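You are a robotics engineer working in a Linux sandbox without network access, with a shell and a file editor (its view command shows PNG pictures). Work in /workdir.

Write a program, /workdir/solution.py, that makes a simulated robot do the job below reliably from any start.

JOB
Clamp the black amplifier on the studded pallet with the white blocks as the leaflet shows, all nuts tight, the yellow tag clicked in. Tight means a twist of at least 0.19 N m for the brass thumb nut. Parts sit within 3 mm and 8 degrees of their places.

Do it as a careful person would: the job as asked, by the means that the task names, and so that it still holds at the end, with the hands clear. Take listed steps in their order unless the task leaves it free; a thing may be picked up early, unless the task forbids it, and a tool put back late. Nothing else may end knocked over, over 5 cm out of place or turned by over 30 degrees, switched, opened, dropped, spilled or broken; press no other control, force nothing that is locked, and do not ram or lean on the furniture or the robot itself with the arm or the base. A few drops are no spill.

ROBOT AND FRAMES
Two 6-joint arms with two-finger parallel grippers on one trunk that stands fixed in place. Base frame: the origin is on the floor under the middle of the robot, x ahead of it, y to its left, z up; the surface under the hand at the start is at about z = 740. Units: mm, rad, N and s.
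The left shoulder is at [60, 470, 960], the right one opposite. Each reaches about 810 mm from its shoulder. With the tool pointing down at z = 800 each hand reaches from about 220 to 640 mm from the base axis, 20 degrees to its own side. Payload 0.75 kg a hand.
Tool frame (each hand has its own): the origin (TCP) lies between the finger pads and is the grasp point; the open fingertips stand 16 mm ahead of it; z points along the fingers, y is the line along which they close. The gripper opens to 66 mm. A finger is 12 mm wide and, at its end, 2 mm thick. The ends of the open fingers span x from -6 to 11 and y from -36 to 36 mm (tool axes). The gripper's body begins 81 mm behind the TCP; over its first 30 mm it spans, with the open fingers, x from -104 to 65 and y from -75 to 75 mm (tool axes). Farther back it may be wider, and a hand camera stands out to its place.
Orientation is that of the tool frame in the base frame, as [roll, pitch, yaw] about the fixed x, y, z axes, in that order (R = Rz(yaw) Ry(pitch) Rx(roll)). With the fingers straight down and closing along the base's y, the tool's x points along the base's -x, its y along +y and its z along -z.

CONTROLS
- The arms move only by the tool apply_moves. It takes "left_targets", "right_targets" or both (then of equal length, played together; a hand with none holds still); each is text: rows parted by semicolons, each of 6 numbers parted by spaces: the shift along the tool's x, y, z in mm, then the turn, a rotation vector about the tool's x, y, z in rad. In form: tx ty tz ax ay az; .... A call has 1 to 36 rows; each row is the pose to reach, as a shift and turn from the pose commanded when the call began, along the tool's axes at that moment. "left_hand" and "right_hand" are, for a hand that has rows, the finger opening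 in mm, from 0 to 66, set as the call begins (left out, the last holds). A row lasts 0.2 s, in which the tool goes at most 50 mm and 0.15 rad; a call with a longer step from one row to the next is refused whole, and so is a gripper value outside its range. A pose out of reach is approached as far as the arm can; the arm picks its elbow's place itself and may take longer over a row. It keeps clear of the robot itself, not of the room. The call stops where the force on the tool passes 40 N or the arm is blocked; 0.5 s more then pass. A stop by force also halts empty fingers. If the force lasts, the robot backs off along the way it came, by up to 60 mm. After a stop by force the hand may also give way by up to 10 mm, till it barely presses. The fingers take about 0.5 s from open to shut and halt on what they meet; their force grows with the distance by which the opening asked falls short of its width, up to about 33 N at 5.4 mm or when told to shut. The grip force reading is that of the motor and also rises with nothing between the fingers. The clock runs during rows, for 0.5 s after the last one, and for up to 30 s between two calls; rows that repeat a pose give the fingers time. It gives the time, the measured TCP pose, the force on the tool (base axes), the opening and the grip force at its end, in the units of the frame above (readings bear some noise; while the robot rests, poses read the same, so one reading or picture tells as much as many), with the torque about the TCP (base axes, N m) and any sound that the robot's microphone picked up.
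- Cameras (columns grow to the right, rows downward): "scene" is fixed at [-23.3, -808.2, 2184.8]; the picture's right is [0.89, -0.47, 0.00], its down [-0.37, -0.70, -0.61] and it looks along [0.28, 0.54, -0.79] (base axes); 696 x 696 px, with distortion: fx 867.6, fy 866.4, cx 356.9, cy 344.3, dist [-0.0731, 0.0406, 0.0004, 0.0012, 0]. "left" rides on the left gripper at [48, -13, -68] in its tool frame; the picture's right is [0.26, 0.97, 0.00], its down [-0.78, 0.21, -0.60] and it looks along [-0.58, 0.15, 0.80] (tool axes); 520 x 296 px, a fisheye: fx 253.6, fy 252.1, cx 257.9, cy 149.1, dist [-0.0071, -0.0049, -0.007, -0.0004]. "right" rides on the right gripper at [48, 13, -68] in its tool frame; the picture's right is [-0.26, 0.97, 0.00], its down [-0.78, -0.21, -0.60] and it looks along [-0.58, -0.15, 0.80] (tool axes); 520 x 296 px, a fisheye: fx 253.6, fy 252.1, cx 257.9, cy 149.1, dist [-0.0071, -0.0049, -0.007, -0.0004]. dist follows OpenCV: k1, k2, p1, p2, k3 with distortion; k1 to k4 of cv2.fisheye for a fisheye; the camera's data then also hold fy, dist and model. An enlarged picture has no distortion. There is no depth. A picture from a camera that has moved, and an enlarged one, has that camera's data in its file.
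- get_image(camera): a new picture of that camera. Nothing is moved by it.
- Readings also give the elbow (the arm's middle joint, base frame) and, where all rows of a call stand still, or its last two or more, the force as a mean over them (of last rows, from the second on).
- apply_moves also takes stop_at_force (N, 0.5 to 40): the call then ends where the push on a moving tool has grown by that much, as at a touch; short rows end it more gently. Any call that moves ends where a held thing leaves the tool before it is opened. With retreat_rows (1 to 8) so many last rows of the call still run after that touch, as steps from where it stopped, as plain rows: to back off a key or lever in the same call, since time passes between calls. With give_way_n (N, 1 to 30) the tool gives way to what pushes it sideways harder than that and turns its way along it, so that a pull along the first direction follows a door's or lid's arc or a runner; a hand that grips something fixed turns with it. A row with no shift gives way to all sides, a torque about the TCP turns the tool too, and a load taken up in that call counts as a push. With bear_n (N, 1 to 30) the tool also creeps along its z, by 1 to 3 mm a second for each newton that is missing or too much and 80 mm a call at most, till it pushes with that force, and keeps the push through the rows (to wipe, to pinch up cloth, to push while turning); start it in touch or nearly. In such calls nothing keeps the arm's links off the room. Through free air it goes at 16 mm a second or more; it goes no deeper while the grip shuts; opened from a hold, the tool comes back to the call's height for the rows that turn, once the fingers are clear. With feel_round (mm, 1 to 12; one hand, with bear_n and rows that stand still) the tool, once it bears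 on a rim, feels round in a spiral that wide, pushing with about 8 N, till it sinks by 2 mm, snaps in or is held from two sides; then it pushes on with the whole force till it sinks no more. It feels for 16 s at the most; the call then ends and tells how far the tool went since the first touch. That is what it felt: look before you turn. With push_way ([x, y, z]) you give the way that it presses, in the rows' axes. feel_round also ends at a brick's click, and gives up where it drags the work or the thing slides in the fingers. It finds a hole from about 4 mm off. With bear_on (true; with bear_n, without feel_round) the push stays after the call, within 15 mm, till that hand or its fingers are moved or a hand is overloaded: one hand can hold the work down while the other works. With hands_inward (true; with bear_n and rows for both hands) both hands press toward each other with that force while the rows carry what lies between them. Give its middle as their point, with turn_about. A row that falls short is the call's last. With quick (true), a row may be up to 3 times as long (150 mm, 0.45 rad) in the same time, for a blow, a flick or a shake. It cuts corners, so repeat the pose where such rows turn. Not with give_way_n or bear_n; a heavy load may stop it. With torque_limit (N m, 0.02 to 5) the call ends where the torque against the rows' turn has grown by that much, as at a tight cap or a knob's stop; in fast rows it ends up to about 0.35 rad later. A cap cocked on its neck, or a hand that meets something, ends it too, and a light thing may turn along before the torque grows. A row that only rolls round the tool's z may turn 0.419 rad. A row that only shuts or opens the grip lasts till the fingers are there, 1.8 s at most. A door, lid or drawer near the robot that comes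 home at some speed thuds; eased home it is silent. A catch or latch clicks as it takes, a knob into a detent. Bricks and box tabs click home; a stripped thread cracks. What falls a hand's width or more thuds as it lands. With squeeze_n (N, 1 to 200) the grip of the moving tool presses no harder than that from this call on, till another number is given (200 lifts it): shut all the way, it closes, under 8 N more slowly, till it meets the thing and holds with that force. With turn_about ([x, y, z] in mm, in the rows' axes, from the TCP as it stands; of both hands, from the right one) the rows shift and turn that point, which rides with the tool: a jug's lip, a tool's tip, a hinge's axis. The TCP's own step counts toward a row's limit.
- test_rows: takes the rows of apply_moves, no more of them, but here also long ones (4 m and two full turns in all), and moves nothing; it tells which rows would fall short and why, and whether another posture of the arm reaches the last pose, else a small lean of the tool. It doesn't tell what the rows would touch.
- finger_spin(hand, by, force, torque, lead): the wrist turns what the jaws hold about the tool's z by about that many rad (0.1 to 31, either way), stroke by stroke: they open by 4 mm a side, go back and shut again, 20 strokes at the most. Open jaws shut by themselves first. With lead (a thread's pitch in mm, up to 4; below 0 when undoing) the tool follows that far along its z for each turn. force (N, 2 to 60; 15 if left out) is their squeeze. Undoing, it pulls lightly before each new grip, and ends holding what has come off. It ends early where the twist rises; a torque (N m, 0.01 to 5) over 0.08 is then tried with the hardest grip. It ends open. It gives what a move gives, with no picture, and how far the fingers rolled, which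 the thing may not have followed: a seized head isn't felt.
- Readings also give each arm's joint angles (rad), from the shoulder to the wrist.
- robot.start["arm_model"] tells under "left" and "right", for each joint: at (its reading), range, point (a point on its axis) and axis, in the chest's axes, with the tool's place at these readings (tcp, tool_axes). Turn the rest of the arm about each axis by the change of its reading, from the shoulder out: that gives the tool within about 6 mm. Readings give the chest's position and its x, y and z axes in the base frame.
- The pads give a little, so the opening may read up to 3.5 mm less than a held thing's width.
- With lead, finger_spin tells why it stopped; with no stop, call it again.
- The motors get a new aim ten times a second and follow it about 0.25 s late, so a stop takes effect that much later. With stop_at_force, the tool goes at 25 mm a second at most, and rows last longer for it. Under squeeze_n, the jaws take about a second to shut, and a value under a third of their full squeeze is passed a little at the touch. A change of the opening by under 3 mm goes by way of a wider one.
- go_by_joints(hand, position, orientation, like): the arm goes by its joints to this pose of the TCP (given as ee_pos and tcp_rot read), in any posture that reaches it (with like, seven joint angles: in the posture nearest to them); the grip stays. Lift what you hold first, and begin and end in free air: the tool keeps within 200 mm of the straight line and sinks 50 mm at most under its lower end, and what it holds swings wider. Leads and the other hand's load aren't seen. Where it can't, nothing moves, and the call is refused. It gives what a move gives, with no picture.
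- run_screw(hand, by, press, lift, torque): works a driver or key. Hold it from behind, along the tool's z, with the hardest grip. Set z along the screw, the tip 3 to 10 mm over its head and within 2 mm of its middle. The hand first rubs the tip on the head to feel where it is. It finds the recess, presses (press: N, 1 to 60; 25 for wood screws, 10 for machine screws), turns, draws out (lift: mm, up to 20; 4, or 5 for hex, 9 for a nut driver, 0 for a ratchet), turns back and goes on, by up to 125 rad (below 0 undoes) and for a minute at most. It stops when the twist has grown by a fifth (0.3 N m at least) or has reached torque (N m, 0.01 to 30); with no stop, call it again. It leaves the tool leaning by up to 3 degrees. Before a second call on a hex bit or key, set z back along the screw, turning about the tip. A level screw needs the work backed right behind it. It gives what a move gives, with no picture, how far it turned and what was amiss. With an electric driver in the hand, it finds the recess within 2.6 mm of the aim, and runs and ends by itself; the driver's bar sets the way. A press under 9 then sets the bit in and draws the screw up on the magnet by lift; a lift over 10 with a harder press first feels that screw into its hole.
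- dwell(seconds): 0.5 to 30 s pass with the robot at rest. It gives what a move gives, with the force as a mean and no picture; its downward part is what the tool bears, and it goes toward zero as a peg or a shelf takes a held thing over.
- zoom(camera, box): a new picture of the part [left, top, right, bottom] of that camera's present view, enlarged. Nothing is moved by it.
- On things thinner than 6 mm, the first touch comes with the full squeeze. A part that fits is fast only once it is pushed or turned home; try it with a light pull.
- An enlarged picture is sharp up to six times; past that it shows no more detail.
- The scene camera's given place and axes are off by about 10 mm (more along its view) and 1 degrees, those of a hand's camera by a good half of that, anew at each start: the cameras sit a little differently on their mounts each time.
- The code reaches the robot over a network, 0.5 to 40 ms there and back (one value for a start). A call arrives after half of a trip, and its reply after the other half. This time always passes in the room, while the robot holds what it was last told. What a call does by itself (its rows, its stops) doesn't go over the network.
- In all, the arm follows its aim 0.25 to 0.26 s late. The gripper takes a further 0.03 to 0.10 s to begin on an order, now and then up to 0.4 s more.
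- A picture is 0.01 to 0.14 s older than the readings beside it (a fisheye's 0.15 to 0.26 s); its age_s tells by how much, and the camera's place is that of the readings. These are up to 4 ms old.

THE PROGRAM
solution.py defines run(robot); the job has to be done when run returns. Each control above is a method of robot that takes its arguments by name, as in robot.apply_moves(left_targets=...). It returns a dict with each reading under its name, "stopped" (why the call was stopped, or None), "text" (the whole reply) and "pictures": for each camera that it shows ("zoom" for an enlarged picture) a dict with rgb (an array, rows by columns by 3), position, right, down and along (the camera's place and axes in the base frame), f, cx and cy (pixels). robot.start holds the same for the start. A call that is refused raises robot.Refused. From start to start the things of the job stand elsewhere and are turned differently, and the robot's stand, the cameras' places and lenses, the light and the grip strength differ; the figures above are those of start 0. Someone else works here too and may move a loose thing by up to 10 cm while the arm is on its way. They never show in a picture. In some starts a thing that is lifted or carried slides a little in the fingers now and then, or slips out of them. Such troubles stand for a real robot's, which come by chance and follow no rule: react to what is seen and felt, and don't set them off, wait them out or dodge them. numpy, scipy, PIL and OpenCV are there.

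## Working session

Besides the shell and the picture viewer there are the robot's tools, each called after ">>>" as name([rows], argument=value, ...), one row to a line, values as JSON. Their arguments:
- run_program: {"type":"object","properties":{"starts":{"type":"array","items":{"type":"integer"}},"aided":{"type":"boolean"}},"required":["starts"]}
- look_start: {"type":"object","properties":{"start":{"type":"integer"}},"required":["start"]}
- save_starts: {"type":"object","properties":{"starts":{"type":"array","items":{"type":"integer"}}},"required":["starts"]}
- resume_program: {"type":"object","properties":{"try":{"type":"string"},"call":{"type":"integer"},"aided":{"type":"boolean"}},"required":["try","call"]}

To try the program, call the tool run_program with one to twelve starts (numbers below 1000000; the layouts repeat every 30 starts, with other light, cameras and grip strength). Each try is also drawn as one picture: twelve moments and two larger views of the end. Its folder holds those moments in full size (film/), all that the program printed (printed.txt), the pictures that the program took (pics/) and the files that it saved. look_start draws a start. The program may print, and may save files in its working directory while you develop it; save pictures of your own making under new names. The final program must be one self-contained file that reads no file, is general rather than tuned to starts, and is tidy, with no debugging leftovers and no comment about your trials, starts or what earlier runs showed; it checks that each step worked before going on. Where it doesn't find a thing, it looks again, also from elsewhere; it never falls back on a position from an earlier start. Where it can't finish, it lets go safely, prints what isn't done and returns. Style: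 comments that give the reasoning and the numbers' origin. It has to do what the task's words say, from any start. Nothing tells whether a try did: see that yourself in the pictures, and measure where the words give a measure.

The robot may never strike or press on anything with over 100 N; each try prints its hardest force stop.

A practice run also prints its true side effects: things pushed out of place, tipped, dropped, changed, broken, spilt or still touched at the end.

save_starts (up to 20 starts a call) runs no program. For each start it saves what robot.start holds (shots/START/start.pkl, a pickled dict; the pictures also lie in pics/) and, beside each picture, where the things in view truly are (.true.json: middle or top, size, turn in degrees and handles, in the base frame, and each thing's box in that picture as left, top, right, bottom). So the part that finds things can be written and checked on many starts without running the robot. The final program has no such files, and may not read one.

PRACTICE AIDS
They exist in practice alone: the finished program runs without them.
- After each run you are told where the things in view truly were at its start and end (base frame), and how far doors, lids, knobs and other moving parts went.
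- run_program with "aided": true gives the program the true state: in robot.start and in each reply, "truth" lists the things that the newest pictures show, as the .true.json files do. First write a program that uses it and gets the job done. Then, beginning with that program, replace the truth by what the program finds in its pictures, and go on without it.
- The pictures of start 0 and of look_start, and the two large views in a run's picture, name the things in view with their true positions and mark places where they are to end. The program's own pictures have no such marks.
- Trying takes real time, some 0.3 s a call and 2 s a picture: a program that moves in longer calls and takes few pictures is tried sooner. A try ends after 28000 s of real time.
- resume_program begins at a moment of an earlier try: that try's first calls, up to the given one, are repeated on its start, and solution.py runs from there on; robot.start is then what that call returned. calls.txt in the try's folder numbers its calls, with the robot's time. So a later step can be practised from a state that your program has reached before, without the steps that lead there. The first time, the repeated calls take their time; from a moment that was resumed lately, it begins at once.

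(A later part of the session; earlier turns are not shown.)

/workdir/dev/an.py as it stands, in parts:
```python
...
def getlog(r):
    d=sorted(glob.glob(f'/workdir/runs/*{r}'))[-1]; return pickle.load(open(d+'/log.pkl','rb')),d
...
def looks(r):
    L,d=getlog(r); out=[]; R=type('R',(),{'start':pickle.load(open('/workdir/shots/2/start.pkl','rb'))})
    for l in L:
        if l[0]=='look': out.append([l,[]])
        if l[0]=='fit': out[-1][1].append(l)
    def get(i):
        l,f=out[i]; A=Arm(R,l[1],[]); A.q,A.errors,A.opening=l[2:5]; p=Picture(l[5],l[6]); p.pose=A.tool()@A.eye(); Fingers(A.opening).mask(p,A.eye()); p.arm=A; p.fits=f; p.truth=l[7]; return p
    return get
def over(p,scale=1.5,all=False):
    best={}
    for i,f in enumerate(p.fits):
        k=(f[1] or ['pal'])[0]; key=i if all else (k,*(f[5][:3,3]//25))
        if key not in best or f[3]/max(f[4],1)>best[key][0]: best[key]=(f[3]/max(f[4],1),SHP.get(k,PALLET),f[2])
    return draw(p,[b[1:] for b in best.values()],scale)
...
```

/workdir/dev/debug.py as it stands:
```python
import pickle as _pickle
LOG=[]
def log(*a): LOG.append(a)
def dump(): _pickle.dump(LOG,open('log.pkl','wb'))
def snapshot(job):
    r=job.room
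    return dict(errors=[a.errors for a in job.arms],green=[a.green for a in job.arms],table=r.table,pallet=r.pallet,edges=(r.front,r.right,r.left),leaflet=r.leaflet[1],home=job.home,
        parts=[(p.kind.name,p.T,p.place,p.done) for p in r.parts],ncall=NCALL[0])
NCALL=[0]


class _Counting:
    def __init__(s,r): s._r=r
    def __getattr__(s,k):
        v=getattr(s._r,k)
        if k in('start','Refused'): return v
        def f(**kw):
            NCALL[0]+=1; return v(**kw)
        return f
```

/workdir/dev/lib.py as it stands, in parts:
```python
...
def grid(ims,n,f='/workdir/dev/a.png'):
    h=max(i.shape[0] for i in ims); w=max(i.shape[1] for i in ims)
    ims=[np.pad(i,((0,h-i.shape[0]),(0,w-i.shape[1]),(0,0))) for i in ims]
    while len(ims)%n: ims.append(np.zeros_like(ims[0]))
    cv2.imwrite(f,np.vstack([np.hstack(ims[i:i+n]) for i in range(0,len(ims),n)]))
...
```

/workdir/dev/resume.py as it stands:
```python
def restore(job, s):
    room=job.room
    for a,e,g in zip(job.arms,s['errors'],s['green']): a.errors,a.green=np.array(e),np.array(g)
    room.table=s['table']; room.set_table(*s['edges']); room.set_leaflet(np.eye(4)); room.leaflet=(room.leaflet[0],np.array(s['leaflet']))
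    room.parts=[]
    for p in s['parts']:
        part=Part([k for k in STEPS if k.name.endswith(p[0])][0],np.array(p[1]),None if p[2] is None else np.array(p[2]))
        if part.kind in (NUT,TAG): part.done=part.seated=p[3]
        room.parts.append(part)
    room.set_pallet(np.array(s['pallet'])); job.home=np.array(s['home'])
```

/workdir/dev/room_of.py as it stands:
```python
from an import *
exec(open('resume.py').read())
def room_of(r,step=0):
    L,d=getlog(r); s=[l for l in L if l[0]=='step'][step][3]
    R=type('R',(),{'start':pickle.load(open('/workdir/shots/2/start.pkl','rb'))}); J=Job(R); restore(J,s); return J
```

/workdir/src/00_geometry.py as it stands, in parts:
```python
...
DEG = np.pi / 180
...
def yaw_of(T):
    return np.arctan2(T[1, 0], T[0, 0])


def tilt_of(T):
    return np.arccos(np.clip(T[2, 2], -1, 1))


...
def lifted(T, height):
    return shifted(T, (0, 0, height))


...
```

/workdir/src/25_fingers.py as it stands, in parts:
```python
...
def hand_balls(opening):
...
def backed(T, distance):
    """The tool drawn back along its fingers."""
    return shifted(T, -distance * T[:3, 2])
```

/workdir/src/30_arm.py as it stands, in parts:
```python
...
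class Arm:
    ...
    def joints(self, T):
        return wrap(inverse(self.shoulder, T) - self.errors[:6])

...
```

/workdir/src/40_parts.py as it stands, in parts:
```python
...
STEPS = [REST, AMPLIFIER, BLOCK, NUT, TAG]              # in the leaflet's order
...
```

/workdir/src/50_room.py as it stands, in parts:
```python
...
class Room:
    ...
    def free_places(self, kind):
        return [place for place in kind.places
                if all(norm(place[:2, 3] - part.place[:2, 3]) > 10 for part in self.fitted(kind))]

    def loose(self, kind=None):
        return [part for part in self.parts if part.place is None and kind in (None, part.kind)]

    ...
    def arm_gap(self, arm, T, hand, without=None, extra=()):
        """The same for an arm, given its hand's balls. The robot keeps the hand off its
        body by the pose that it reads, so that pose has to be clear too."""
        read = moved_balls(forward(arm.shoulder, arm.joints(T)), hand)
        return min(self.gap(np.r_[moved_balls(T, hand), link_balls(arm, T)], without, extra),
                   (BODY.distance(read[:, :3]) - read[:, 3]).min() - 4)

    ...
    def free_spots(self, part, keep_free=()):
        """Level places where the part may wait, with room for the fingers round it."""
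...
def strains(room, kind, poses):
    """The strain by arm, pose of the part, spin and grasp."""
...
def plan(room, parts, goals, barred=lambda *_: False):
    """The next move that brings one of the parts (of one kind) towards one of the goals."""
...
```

```bash
cd /workdir/dev; python an2.py 029_start170 8 40 | cut -c1-200 | grep -av "<nut"; python an2.py 029_start152 5 22 | cut -c1-330 | grep -av "<nut"; python an2.py 029_start158 12 26 | cut -c1-200 | grep -av "<nut"; python an2.py 029_start168 5 20 | cut -c1-200 | grep -av "<nut"
```

```text
029_start170 
#8 t=508 c242 p81 block r [367, -290]>[343, -62] ln8   <load 0.99 [0, 1, 0, -1, 0, 0]> entry=25.9(-0.4,-0.1) home=10.6(-0.8,-0.3) cam=0.2(-1.0,0.1) FIT[-0.4, 0.8, 0.1]1d 0.91
#9 t=561 c265 p85 block r [487, -312]>[414, -235] ln0 wait  route(-4) <load 0.97 [0, -1, 1, 0, 0, 0]>
#10 t=597 c282 p89 block r [414, -236]>[342, 22] ln8  
  !! test drop white block [345. -13. 825.] <lost white block [345. -13. 824.]>
#11 t=624 c297 p91 
#12 t=666 c310 p98 block l [260, -10]>[429, 24] ln0  
  !! a white block isn't where it was
#13 t=700 c316 p99 
#14 t=713 c320 p101 block r [256, -14]>[342, 22] ln8  
  !! a white block isn't where it was
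#15 t=764 c326 p102 
#16 t=809 c332 p106 block r [599, -210]>[354, -205] ln8 wait  <load 0.95 [-1, 1, 0, 0, 1, 0]>
#17 t=865 c352 p110 block r [354, -206]>[342, 22] ln8   <load 1.0 [0, -1, 0, -1, 0, 0]> entry=27.7(0.0,-0.4) home=-0.1(0.2,-0.4) FIT[-0.5, 0.1, 0.1]1d 0.99
#18 t=907 c375 p114 block r [265, 3]>[320, -215] ln0 wait 
  !! a white block isn't where it was
#19 t=924 c382 p115 
#20 t=993 c397 p124 block l [260, -10]>[414, 185] ln8 wait  <load 0.28 [1, -2, -1, 0, 0, -5]>
#21 t=1052 c416 p128 block l [407, 181]>[414, 215] ln24 wait  <load 0.94 [0, -1, 0, -1, 0, 0]>
#22 t=1087 c434 p132 block l [413, 215]>[429, 24] ln0   <load 1.0 [1, 1, -1, 0, 0, 0]> entry=28.7(-0.1,0.5) home=-0.6(-0.4,-0.1) FIT[-0.3, -0.1, -0.5]0d 0.98
#23 t=1130 c458 p136 nut r [482, -242]>[337, 22] ln0  
  !! test drop thumb nut [ 438. -157.  839.] <lost thumb nut [ 438. -157.  839.]>
#24 t=1160 c473 p138 
#25 t=1162 c476 p140 nut r [310, -273]>[337, 22] ln0   <load 1.0 [-1, -1, 1, 0, -1, 0]> entry=1.6(0.4,0.2) home=1.6(0.3,-0.0) FIT[-0.1, 0.1, 0.6]1d 0.83
#27 t=1350 c588 p153 nut r [622, -338]>[336, -60] ln8   <load 0.78 [1, 0, -1, 0, 0, 0]> entry=-0.7(0.3,0.4) FIT[0.1, 0.4, -0.8]0d 0.91
#29 t=1558 c720 p167 nut r [623, -138]>[434, -59] ln22   <load 0.93 [-1, 0, -1, 0, 2, 0]> entry=2.7(1.5,-0.7) home=0.5(0.5,-0.2) FIT[0.0, 0.2, -0.9]0d 0.87
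#31 t=1729 c825 p180 nut r [429, -198]>[407, -230] ln52 wait  route(-5) <load 0.77 [-1, -1, -1, 0, 1, 0]>
#32 t=1777 c847 p184 nut r [411, -226]>[377, 178] ln28 wait  route(-13)
  !! the right hand has no free way
#33 t=1784 c851 p184 nut r [411, -226]>[407, -212] ln35 wait  route(-25)
  !! the right hand has no free way
#34 t=1791 c855 p184 nut r [411, -226]>[391, -204] ln2 wait  route(-40)
  !! the right hand has no free way
#35 t=1798 c859 p184 nut r [411, -226]>[407, -212] ln20 wait  route(-39)
  !! the right hand has no free way
#36 t=1798 c859 p184 nut r [411, -226]>[391, -204] ln2 wait  route(-39)
  !! the right hand has no free way
#37 t=1798 c859 p184 nut r [411, -226]>[391, -204] ln13 wait  route(-39)
  !! the right hand has no free way
#38 t=1798 c859 p184 nut r [411, -226]>[391, -204] ln17 wait  route(-39)
  !! the right hand has no free way
#39 t=1798 c859 p184 nut r [411, -226]>[391, -204] ln17 wait  route(-39)
  !! the right hand has no free way route(-28)
  !! the right hand has no free way
029_start152 
#5 t=334 c151 p64 rest r [397, -88]>[312, -1] ln52 wait  <load 0.98 [-1, 0, -3, -1, 0, 1]>
#6 t=394 c173 p68 rest r [313, -1]>[397, -70] ln0   <load 0.77 [0, -1, 1, 0, 0, 0]> entry=2.6(-0.0,0.1) home=-0.8(-1.1,-0.0) FIT[0.2, 1.3, -2.1]1d 0.96
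#7 t=441 c196 p72 amplifier l [469, 306]>[398, -1] ln0   <load 0.96 [0, 0, 0, 0, 0, 0]> entry=6.2(0.4,-0.9) home=1.0(-1.1,0.6) FIT[0.5, 0.9, 0.2]0d 0.95
#8 t=485 c220 p76 block r [347, -224]>[440, -43] ln0  
  !! test drop white block [ 392. -154.  823.] <lost white block [ 392. -153.  823.]>
#9 t=519 c237 p78 
#10 t=522 c240 p80 block r [385, -210]>[440, -43] ln0   <load 0.46 [0, 0, -1, 0, 0, 0]>
  !! the white block doesn't go into its place
#11 t=554 c251 p83  <load 0.51 [-1, -1, -1, -1, 0, 0]>
#12 t=570 c260 p85 block r [454, -278]>[440, -43] ln0   <load 0.96 [1, 0, -1, 0, 0, 0]> entry=28.0(-0.2,-0.5) home=0.1(-0.6,-0.3) FIT[-0.5, 0.1, -0.3]0d 0.95
#13 t=614 c280 p89 block r [584, -274]>[353, -42] ln8   <load 0.9 [1, 0, 1, -2, 0, 0]> entry=27.5(0.2,-0.1) home=1.6(-0.5,-0.0) FIT[0.1, 0.1, 0.4]1d 0.89
#14 t=652 c305 p93 block r [380, -211]>[353, 41] ln31   FORGET white block
  !! a white block isn't where it was
#15 t=666 c311 p94 
#16 t=666 c311 p94 block r [292, -253]>[420, -232] ln0 wait  <load 0.92 [0, -1, 0, 0, 0, 0]>
#17 t=699 c330 p98 block r [421, -231]>[353, 41] ln8   <load 0.97 [-1, 0, -1, -4, 0, 0]> entry=33.1(0.2,-2.0) pressed=33.8(0.0,-2.5) {[-1.9, -3.5, -31.6]} felt=1.9(2.1,1.4) home=1.3(0.7,-0.2) FIT[-0.5, 0.5, 0.8]1d 0.94
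#18 t=760 c358 p102 block r [330, -202]>[418, -229] ln0 wait  <load 0.85 [1, 1, 0, 1, -1, 0]>
#19 t=829 c376 p106 block r [418, -228]>[418, -229] ln0 wait  <load 0.81 [0, 0, -1, 0, -1, 0]> FORGET yellow tag
#20 t=876 c394 p110 
#21 t=886 c398 p112 block r [419, -228]>[418, -229] ln0 wait  <load 0.82 [0, 0, 0, 0, -1, 0]>
#22 t=937 c416 p116 block r [419, -229]>[418, -229] ln0 wait  <load 0.85 [0, 0, 0, 0, -1, 0]>
029_start158 
#12 t=578 c288 p81 block r [483, -283]>[341, 32] ln8   <load 1.0 [0, 1, 1, -1, 0, 0]> entry=26.4(0.1,-0.7) home=12.2(-1.9,-1.5) cam=12.6(-1.2,-1.5) {[-2.0, -3.6, -10.1]} felt home=2.7(0.9,2.1) pressed
#13 t=636 c311 p85 block r [419, -304]>[298, 99] ln8 wait  <load 1.0 [0, 0, 0, -1, 0, 0]>
#14 t=677 c331 p89 block l [297, 99]>[427, 24] ln0   <load 0.98 [0, -1, 0, 0, 0, 0]> entry=31.2(0.7,1.0) pressed=31.2(0.4,1.4) {[1.6, 1.6, -31.8]} felt=-0.5(-1.6,-0.2) FIT[-0.0, 0.3, -0.4]0d 0.95
#15 t=729 c357 p93 nut r [615, -231]>[329, -54] ln8   <load 0.88 [-1, 0, 2, 0, 0, 0]> entry=9.2(-0.6,-4.9) pressed=8.6(0.0,-4.5) {[1.9, 0.0, -7.3]} felt=1.9(-2.0,-5.0) home=1.8(-1.6,-4.3) FIT[-0.4, -0
#17 t=920 c464 p106 nut r [665, -169]>[429, 17] ln30  
  !! the right arm was stopped: stopped in row 3 (right hand): the held thing left the tool; th <lost thumb nut [ 659. -170.  813.]>
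#18 t=946 c481 p108 
#19 t=950 c485 p110 nut r [672, -111]>[347, 151] ln38 wait 
  !! test drop thumb nut [544. -28. 808.] <lost thumb nut [544. -28. 809.]>
#20 t=979 c503 p112 
#21 t=982 c506 p114 nut r [550, -22]>[429, 17] ln22   <load 0.99 [0, -1, 0, -1, 1, 0]> entry=1.9(0.8,0.2) home=0.4(0.3,0.1) FIT[-0.1, 0.2, -0.7]0d 0.92
#23 t=1176 c622 p127 nut r [622, -5]>[407, 151] ln45 wait  <load 0.97 [-1, -1, 0, -1, 0, 0]>
#24 t=1219 c646 p131 nut l [408, 154]>[328, 23] ln1  
  !! a thumb nut isn't where it was
#25 t=1240 c654 p132 
#26 t=1243 c657 p134 nut l [414, 155]>[424, -64] ln50  
  !! a thumb nut isn't where it was
029_start168 
#5 t=380 c159 p61 rest l [358, 170]>[258, 297] ln38 wait 
  !! a blue rest isn't where it was
#6 t=451 c169 p63 
#7 t=463 c173 p65 rest l [357, 164]>[365, 154] ln3   <load 0.91 [0, 1, -2, 1, 1, 1]> entry=2.7(0.4,1.4) home=-0.7(-0.1,0.2) FIT[0.1, -0.5, -1.1]0d 1.00
#8 t=518 c195 p69 amplifier l [531, 377]>[365, 86] ln8   <load 0.94 [0, 0, 0, 0, 0, 0]> entry=3.2(-0.1,-0.4) home=1.1(-0.2,-0.3) FIT[-0.5, -0.6, 0.4]0d 0.92
#9 t=568 c221 p73 block r [387, -112]>[322, 44] ln8   <load 0.99 [0, -1, 1, -2, 0, 0]> entry=27.1(1.9,0.7) home=11.9(-0.2,-1.7) cam=11.8(-0.8,-1.7) {[-0.1, -0.2, -11.0]} felt home=1.2(0.3,-1.8) FIT[-0
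#10 t=626 c249 p77 block r [309, -174]>[297, -106] ln0 wait  <load 0.97 [0, 0, 0, 0, 0, 0]>
#11 t=656 c267 p81 block l [297, -105]>[323, 129] ln8  
  !! test drop white block [313. 121. 820.] <lost white block [313. 121. 820.]>
#12 t=696 c286 p83 
#13 t=740 c304 p92 block r [600, -112]>[327, -106] ln22 wait  <load 1.0 [1, -1, -1, -1, 1, 0]>
#14 t=790 c325 p96 block l [328, -108]>[323, 129] ln15   <load 0.95 [0, 0, 1, 0, -1, 0]> entry=23.3(0.5,0.0) home=-0.0(0.2,0.4) FIT[0.6, 0.3, 0.3]1d 0.94
#15 t=840 c352 p100 block r [542, -255]>[359, -140] ln30 wait  <load 0.87 [1, 1, -3, -1, -1, 0]>
#16 t=894 c376 p104 block l [359, -140]>[410, 129] ln39   <load 0.94 [0, 1, 0, -6, 0, 0]> <load 0.94 [0, 1, 1, 2, 0, 0]> entry=24.7(-0.8,-0.9) home=0.1(-0.8,0.4) FIT[-0.1, 0.2, -0.4]0d 0.99
#17 t=952 c406 p109 block l [245, 127]>[331, -106] ln15 wait  <load 0.84 [5, 0, 2, 2, -5, -1]>
  !! there is no room to put the white block down
#18 t=1002 c422 p112 
#19 t=1018 c428 p112 
#20 t=1065 c447 p122 block l [248, 124]>[331, -106] ln15 wait  <load 0.88 [0, 1, 0, 0, 0, -1]>
```

```bash
cd /workdir/dev; python - <<'E'
from an import *
ims=[]
for r in ('029_start155','029_start160','029_start163','029_start170','029_start174'):
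    L,d=getlog(r); n=sum(l[0]=='look' for l in L); g=looks(r); p=g(n-1)
    ims.append(over(p,1.0)); p=g(n-2); ims.append(over(p,1.0))
    s=[l for l in L if l[0]=='step'][-1][3]
    print(r,n,s['pallet'][:2,3],[(p[0],p[1][:3,3].round(),round(tilt_of(p[1])/DEG)) for p in s['parts'] if p[2] is None])
grid([cv2.resize(i,(int(i.shape[1]*296/i.shape[0]),296)) for i in ims],4)
E
```

```text
029_start155 103 [402.08 111.61] [('yellow tag', array([559., 284., 740.]), 0), ('thumb nut', array([630., 141., 740.]), 0), ('thumb nut', array([ 403., -245.,  740.]), 0), ('thumb nut', array([ 460., -205.,  740.]), 0), ('thumb nut', array([ 556., -214.,  740.]), 0), ('white block', array([356., 118., 752.]), 0)]
029_start160 73 [387.1   91.06] [('black amplifier', array([585., 332., 740.]), 0), ('yellow tag', array([431., 304., 740.]), 0), ('white block', array([ 494., -252.,  740.]), 0), ('thumb nut', array([ 596., -265.,  740.]), 0), ('white block', array([ 333., -221.,  740.]), 0), ('white block', array([ 415., -271.,  740.]), 0), ('white block', array([ 663., -224.,  740.]), 0), ('thumb nut', array([ 570., -194.,  740.]), 0), ('thumb nut', array([ 643., -116.,  740.]), 0), ('thumb nut', array([636.,  44., 740.]), 0), ('blue rest', array([584.,  71., 740.]), 0)]
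029_start163 156 [377.19   1.32] [('yellow tag', array([676., 251., 742.]), 0), ('thumb nut', array([303.,  40., 759.]), 73)]
029_start170 184 [381.26 -22.09] [('yellow tag', array([366., 339., 740.]), 0), ('thumb nut', array([ 411., -226.,  746.]), 73)]
029_start174 174 [366.99   2.07] [('yellow tag', array([ 417., -149.,  752.]), 90)]
```

View /workdir/dev/a.png

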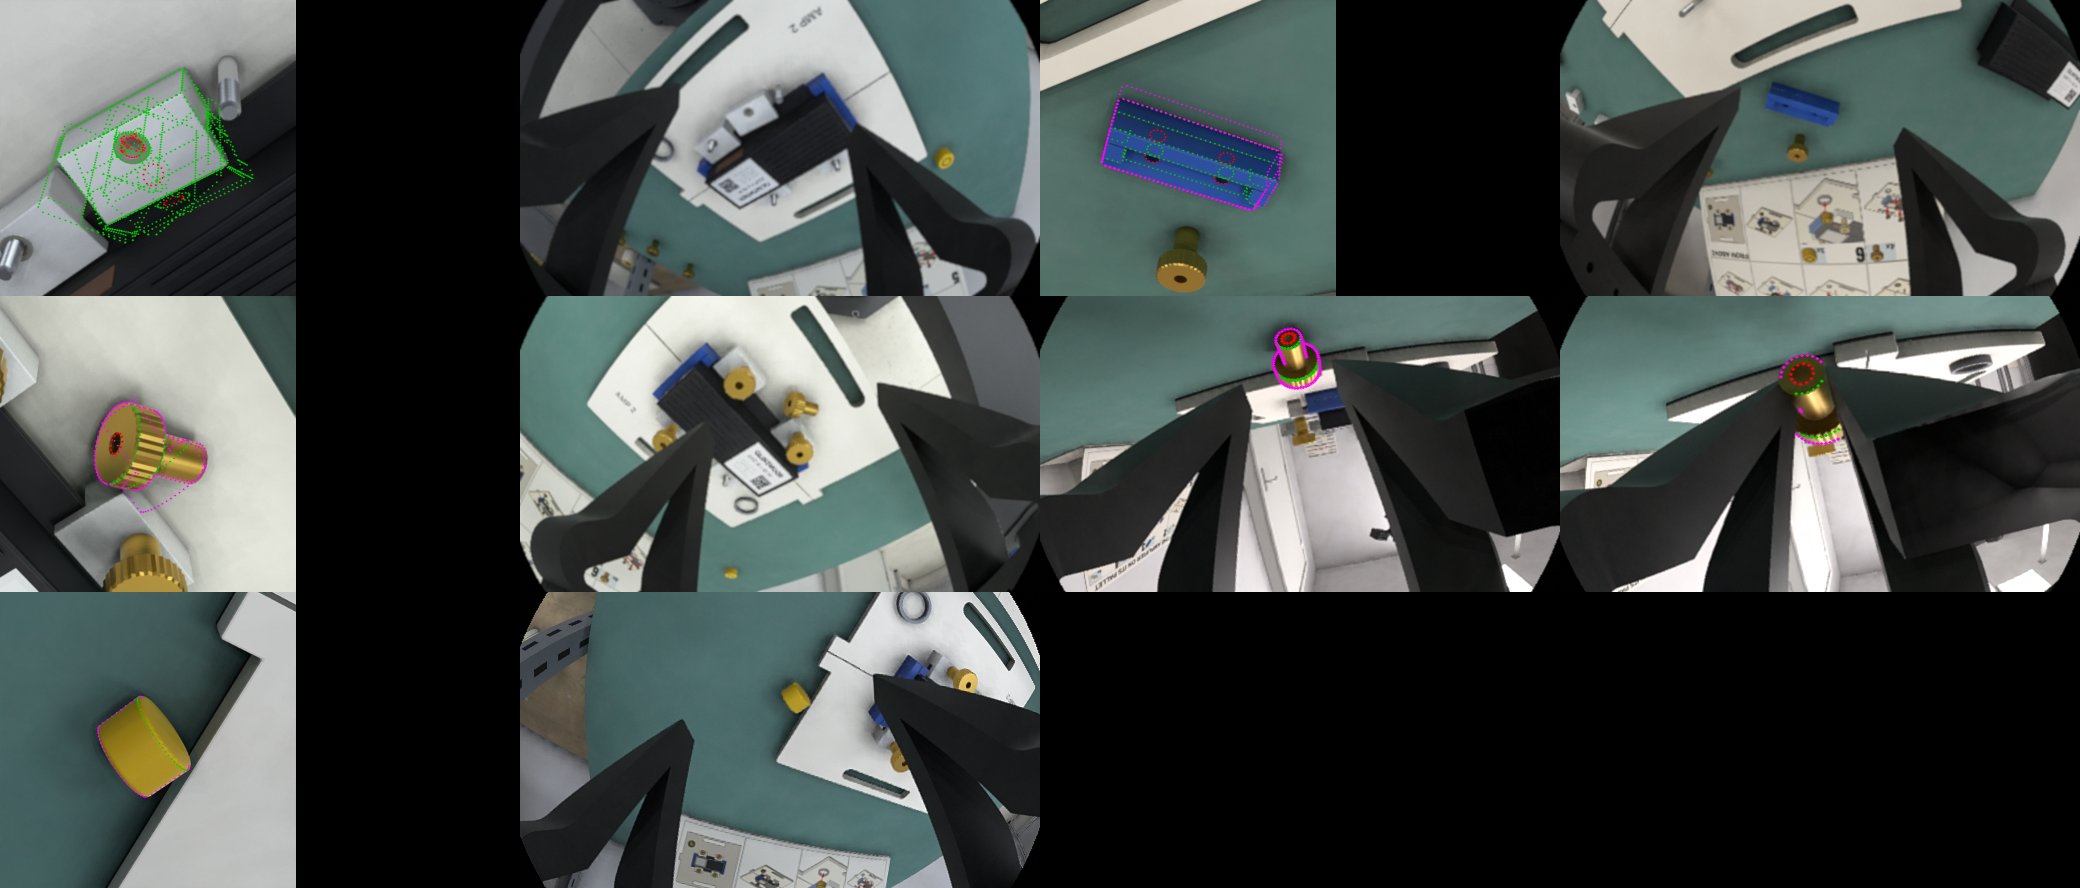

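```bash
cd /workdir/dev; python an2.py 029_start152 18 30 | cut -c1-300 | grep -av "<nut"; cat > /tmp/d.py <<'E'
from room_of import *
L,d=getlog('029_start152'); step=-1
for l in L:
    if l[0]=='step': step+=1
    if l[0]=='move' and 18<=step<=28: print(step,l[2],l[3][:3,3].round(),l[3][2,:3].round(2),round(yaw_of(l[3])/DEG),'->',l[5][:3,3].round(),l[5][2,:3].round(2),round(yaw_of(l[5])/DEG),'grasp',l[4][:3,1].round(2),l[4][:3,2].round(2))
L,d=getlog('029_start170'); step=-1
J=room_of('029_start170',32); room=J.room
for l in L:
    if l[0]=='step': step+=1
    if l[0]=='play' and 31<=step<=34: print(step,l[1],l[3].round(2),l[5][l[1]+'_ee_pos'],l[5][l[1]+'_gripper_width']); q=l[3]
    if l[0]=='route' and 31<=step<=34:
        a=J.arms[1]; print('   route',l[2],[(T[:3,3].round().tolist(),a.joints(T).round(2).tolist()) for T in l[4]])
E
PYTHONPATH=.:$PYTHONPATH timeout 400 python /tmp/d.py
```

```text
029_start152 
#18 t=760 c358 p102 block r [330, -202]>[418, -229] ln0 wait  <load 0.85 [1, 1, 0, 1, -1, 0]>
#19 t=829 c376 p106 block r [418, -228]>[418, -229] ln0 wait  <load 0.81 [0, 0, -1, 0, -1, 0]> FORGET yellow tag
#20 t=876 c394 p110 
#21 t=886 c398 p112 block r [419, -228]>[418, -229] ln0 wait  <load 0.82 [0, 0, 0, 0, -1, 0]>
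#22 t=937 c416 p116 block r [419, -229]>[418, -229] ln0 wait  <load 0.85 [0, 0, 0, 0, -1, 0]>
#23 t=973 c433 p120 block r [419, -228]>[418, -229] ln0 wait  <load 0.81 [0, 1, 0, 1, 0, 0]>
#24 t=1007 c449 p124 block r [418, -228]>[300, 178] ln45 wait  <load 0.89 [0, -8, 2, -23, 0, 0]>
  !! there is no room to put the white block down
#25 t=1043 c465 p127  <load 0.96 [1, -4, -1, 3, 0, 0]>
#26 t=1060 c476 p129 block l [319, 97]>[425, 227] ln0 wait  <load 0.89 [0, 2, 0, 1, 0, 0]>
#27 t=1112 c499 p133 block l [421, 227]>[300, 188] ln45 wait  <load 1.0 [0, 0, 0, -1, 0, 0]>
#28 t=1154 c522 p137 block l [300, 188]>[440, 40] ln0   <load 0.87 [1, 0, 0, 0, 0, 0]> entry=27.5(-1.0,1.0) home=1.1(-0.5,0.5) FIT[0.4, 0.2, -0.3]0d 0.95
#29 t=1203 c550 p141 nut r [527, -198]>[446, -44] ln0  
  !! test drop thumb nut [ 524. -197.  803.] <lost thumb nut [ 524. -196.  804.]>
#30 t=1235 c566 p143 
18 right [ 330. -202.  757.] [-0.  0. -1.] -60 -> [ 418. -229.  757.] [-0.  0. -1.] -150 grasp [0. 1. 0.] [0. 0. 1.]
19 right [ 418. -228.  757.] [-0.  0. -1.] -150 -> [ 418. -229.  757.] [-0.  0. -1.] -150 grasp [0. 1. 0.] [0. 0. 1.]
21 right [ 419. -228.  757.] [-0.  0. -1.] -150 -> [ 418. -229.  757.] [-0.  0. -1.] -150 grasp [0. 1. 0.] [0. 0. 1.]
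22 right [ 419. -229.  757.] [-0.  0. -1.] -150 -> [ 418. -229.  757.] [-0.  0. -1.] -150 grasp [0. 1. 0.] [0. 0. 1.]
23 right [ 419. -228.  757.] [-0.  0. -1.] -150 -> [ 418. -229.  757.] [-0.  0. -1.] -150 grasp [0. 1. 0.] [0. 0. 1.]
24 right [ 418. -228.  757.] [-0.  0. -1.] -150 -> [300. 178. 753.] [0. 1. 0.] 180 grasp [-1.  0.  0.] [-0.   -0.71  0.71]
26 left [319.  97. 765.] [0. 1. 0.] -153 -> [425. 227. 753.] [0. 1. 0.] -30 grasp [-1.  0.  0.] [-0. -1. -0.]
27 left [421. 227. 753.] [0. 1. 0.] -31 -> [300. 188. 740.] [0. 0. 1.] -60 grasp [-1.  0.  0.] [-0.   -0.71 -0.71]
28 left [300. 188. 740.] [0. 0. 1.] -60 -> [440.  40. 752.] [0. 0. 1.] 90 grasp [1. 0. 0.] [ 0.  0. -1.]
   route -4.587752187900286 [([429.0, -67.0, 842.0], [0.85, 0.83, 1.0, -0.02, 1.34, 0.93]), ([478.0, -227.0, 844.0], [0.3, 1.07, 0.79, 0.64, 1.94, 0.84]), ([478.0, -227.0, 799.0], [0.3, 1.16, 0.77, 0.63, 1.88, 0.8])]
31 right [0.3  1.16 0.77 0.63 1.88 0.8 ] [474.2, -224.6, 797.8] 28.1
31 right [0.33 1.13 0.92 0.63 1.78 0.76] [452.4, -213.8, 775.5] 28.1
31 right [0.33 1.12 0.92 0.63 1.78 0.75] [453.0, -213.6, 777.7] 28.1
31 right [0.36 1.11 1.   0.63 1.71 0.73] [438.2, -205.4, 762.7] 28.1
31 right [0.36 1.1  1.02 0.64 1.7  0.72] [434.9, -202.0, 763.4] 28.1
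31 right [0.36 1.11 1.   0.64 1.71 0.72] [436.3, -201.9, 764.6] 28.1
31 right [0.36 1.11 1.   0.64 1.71 0.73] [436.7, -202.7, 764.4] 28.1
31 right [0.36 1.11 1.01 0.64 1.71 0.73] [436.6, -202.8, 764.3] 11.7
31 right [0.36 1.06 1.03 0.64 1.73 0.75] [435.1, -203.8, 783.4] 11.7
   route 0.6054413935646465 [([440.0, -206.0, 826.0], [0.36, 0.97, 1.05, 0.65, 1.78, 0.79]), ([330.0, -130.0, 836.0], [0.91, 0.46, 1.7, -0.02, 0.99, 0.75]), ([330.0, -130.0, 836.0], [0.91, 0.46, 1.7, -0.02, 0.99, -2.56]), ([407.0, -230.0, 822.0], [0.23, 0.51, 2.08, 1.37, 0.95, -2.45]), ([407.0, -230.0, 784.0], [0.23, 0.62, 2.06, 1.44, 0.94, -2.56])]
31 right [ 0.92  0.46  1.71 -0.02  0.99 -0.73] [325.2, -129.6, 834.5] 11.6
31 right [ 0.32  0.52  1.95  1.06  1.   -2.43] [387.5, -208.2, 822.6] 11.6
31 right [ 0.23  0.62  2.06  1.43  0.93 -2.57] [402.2, -225.2, 783.2] 11.6
31 right [ 0.23  0.7   2.04  1.48  0.95 -2.65] [401.7, -222.8, 761.5] 11.6
31 right [ 0.23  0.72  2.03  1.48  0.96 -2.66] [403.0, -222.8, 759.4] 11.6
31 right [ 0.23  0.72  2.03  1.48  0.96 -2.66] [403.0, -222.8, 759.4] 11.6
31 right [ 0.23  0.72  2.03  1.48  0.96 -2.66] [402.9, -222.7, 759.7] 28.5
31 right [ 0.18  0.68  2.05  1.43  0.98 -2.64] [403.8, -239.2, 770.8] 28.5
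31 right [ 0.12  0.62  2.07  1.35  1.   -2.62] [404.6, -264.1, 786.8] 28.5
   route -12.672183511789179 [([410.0, -270.0, 886.0], [0.12, 0.34, 2.09, 1.2, 1.08, -2.31]), ([330.0, -130.0, 886.0], [0.91, 0.38, 1.65, -0.02, 1.13, -2.61]), ([330.0, -130.0, 886.0], [0.91, 0.38, 1.65, -0.02, 1.13, -0.62]), ([412.0, -170.0, 885.0], [0.85, 0.71, 1.15, -0.33, 1.66, -0.67]), ([412.0, -170.0, 812.0], [0.85, 0.82, 1.21, -0.33, 1.5, -0.62])]
32 right [ 0.12  0.62  2.07  1.35  1.   -2.62] [404.5, -264.3, 786.9] 28.5
32 right [ 0.12  0.62  2.07  1.35  1.   -2.62] [404.5, -264.4, 787.0] 42.5
32 right [ 0.07  0.59  2.09  1.3   1.03 -2.6 ] [404.4, -281.5, 796.5] 42.5
32 right [ 0.    0.54  2.1   1.22  1.06 -2.56] [405.0, -306.3, 811.4] 42.5
   route -25.374441353259613 [([410.0, -311.0, 841.0], [0.0, 0.45, 2.1, 1.17, 1.09, -2.47]), ([330.0, -130.0, 841.0], [0.91, 0.45, 1.7, -0.02, 1.0, -2.55]), ([330.0, -130.0, 841.0], [0.91, 0.45, 1.7, -0.02, 1.0, 2.54]), ([412.0, -167.0, 843.0], [0.88, 0.86, 1.06, -0.39, 1.71, 2.51]), ([412.0, -167.0, 810.0], [0.88, 0.92, 1.08, -0.39, 1.65, 2.53])]
33 right [ 0.    0.54  2.1   1.21  1.06 -2.56] [404.8, -306.5, 811.5] 42.5
33 right [-0.    0.53  2.1   1.21  1.06 -2.56] [404.9, -306.9, 811.4] 56.3
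33 right [-0.05  0.5   2.1   1.16  1.09 -2.54] [405.5, -323.4, 821.3] 56.3
33 right [-0.12  0.46  2.09  1.09  1.14 -2.52] [405.7, -349.0, 837.1] 56.3
   route -39.947904435718215 [([410.0, -354.0, 887.0], [-0.12, 0.33, 2.08, 1.04, 1.21, -2.38]), ([330.0, -130.0, 886.0], [0.91, 0.38, 1.65, -0.02, 1.13, -2.51]), ([330.0, -130.0, 886.0], [0.91, 0.38, 1.65, -0.02, 1.13, -0.93]), ([411.0, -203.0, 887.0], [0.65, 0.38, 1.64, 0.02, 1.1, -0.93]), ([411.0, -203.0, 822.0], [0.65, 0.49, 1.71, 0.03, 0.93, -0.94])]
34 right [-0.12  0.46  2.09  1.08  1.14 -2.52] [405.6, -349.9, 837.2] 56.3
34 right [-0.12  0.45  2.09  1.08  1.14 -2.52] [406.1, -349.9, 837.6] 66.1
34 right [-0.16  0.42  2.09  1.04  1.17 -2.5 ] [405.6, -367.0, 847.5] 66.1
34 right [-0.23  0.38  2.07  0.97  1.23 -2.48] [404.8, -391.6, 864.4] 66.1
```

```bash
cd /workdir/dev; cat > /tmp/d.py <<'E'
from room_of import *
for r,step in (('029_start155',12),('029_start160',6),('029_start163',-2),('029_start174',26)):
    for st in (step,step-1,step+1):
        J=room_of(r,st); room=J.room; kind=next(k for k in STEPS if room.free_places(k))
        if room.loose(kind): break
    part=room.loose(kind)[0]; tab=strains(room,kind,part.T[None]); res=[]
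    for a,_,s,g in np.argwhere(np.isfinite(tab)):
        arm=room.arms[a]; T=part.T@kind.spins[s]@kind.grasps[g]
        gaps=[min(room.arm_gap(arm,U,hand_balls(min(66,round(kind.widths[g]+kind.slants[g]+sp))),part) for U in (T,backed(T,10),backed(T,25),backed(T,50),lifted(T,15),lifted(T,40))) for sp in (10,5)]
        res.append((gaps[1],gaps[0],arm.name,kind.widths[g],180-tilt_of(T)/DEG,tab[a,0,s,g]))
    res.sort(reverse=True); print(r,kind.name,part.T[:3,3].round(),len(res),len(room.free_spots(part)))
    for x in res[:6]: print('   ',[round(float(v),1) if not isinstance(v,str) else v for v in x])
    t0=time.time(); m=plan(room,[part],[room.pallet@p for p in room.free_places(kind)]); print(m and m.cost,time.time()-t0)
E
PYTHONPATH=.:$PYTHONPATH timeout 500 python /tmp/d.py
```

```text
029_start155 white block [356. 119. 752.] 208 142
    [-1.5, -1.2, 'left', 42.0, 0.0, 0.0]
    [-1.7, -2.3, 'left', 42.0, 30.0, 0.6]
    [-1.9, -2.7, 'left', 42.0, 0.0, 0.1]
    [-2.0, -2.2, 'left', 42.0, 22.5, 0.3]
    [-2.1, -2.1, 'left', 42.0, 7.5, 0.2]
    [-2.1, -2.4, 'left', 42.0, 15.0, 0.2]
None 9.406813144683838
029_start160 blue rest [584.  70. 740.] 0 54
None 0.37838125228881836
029_start163 thumb nut [303.  40. 759.] 66 209
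    [-2.7, -4.4, 'right', 24.5, 27.7, 0.4]
    [-2.7, -4.4, 'right', 24.5, 27.7, 0.4]
    [-2.7, -4.4, 'right', 24.5, 27.7, 0.4]
    [-2.7, -4.4, 'right', 24.5, 27.7, 0.4]
    [-2.8, -4.5, 'right', 24.5, 20.2, 0.2]
    [-2.8, -4.5, 'right', 24.5, 20.2, 0.2]
None 4.183135032653809
029_start174 yellow tag [ 416. -149.  752.] 108 223
    [0.5, -1.4, 'right', 26.0, 22.5, 0.4]
    [0.5, -1.4, 'right', 26.0, 22.5, 0.4]
    [0.5, -1.4, 'right', 26.0, 22.5, 0.3]
    [0.5, -1.4, 'right', 26.0, 22.5, 0.3]
    [0.3, -1.3, 'right', 26.0, 30.0, 0.6]
    [0.3, -1.3, 'right', 26.0, 30.0, 0.4]
None 5.946696758270264
```

```bash
cd /workdir; ls; wc -l src/*; ls dev | head -80; cat dev/build.sh
```

```text
dev
pics
runs
shots
solution.py
src
start0
    95 src/00_geometry.py
   215 src/10_shapes.py
   194 src/20_vision.py
    82 src/25_fingers.py
   228 src/30_arm.py
    98 src/35_calibration.py
   103 src/40_parts.py
   260 src/50_room.py
    36 src/55_route.py
   252 src/60_finding.py
   473 src/70_handling.py
   193 src/80_job.py
  2229 total
a.png
an.py
an2.py
b.png
basic.py
build.sh
cad.py
cad_amplifier.png
cad_block.png
cad_nut.png
cad_pallet.py
cad_parts.py
cad_rest.png
cad_tag.png
cases.pkl
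cases2.pkl
debug.py
e1.py
e2.py
e3.py
e4.py
e40.py
e41.py
e5.py
e6.py
e_common.py
ed.py
exp_drag.py
exp_drop.py
exp_torque.py
fuzz.py
idset.py
kin.py
lay.py
leaf.png
lib.py
m0.png
m12.png
m24.png
main.py
mk.py
mksn.py
mock.py
mont.py
names.py
pal.pkl
pl.py
r30.npy
rect.py
resume.py
room_of.py
scn.py
show.py
showlog.py
sim.py
sn.py
src_021
sv.py
t1.pkl
t1.py
t10.py
t11.py
t12.py
t13.py
t14.py
t15.py
t16.py
t17.py
t18.py
t19.py
t2.py
t20.py
t21.py
t22.py
t23.py
t3.py
t30.py
t31.py
t32.py
t33.py
#!/bin/bash
cd /workdir; cat src/*.py dev/debug.py "$@" > solution.py; python dev/names.py solution.py
```

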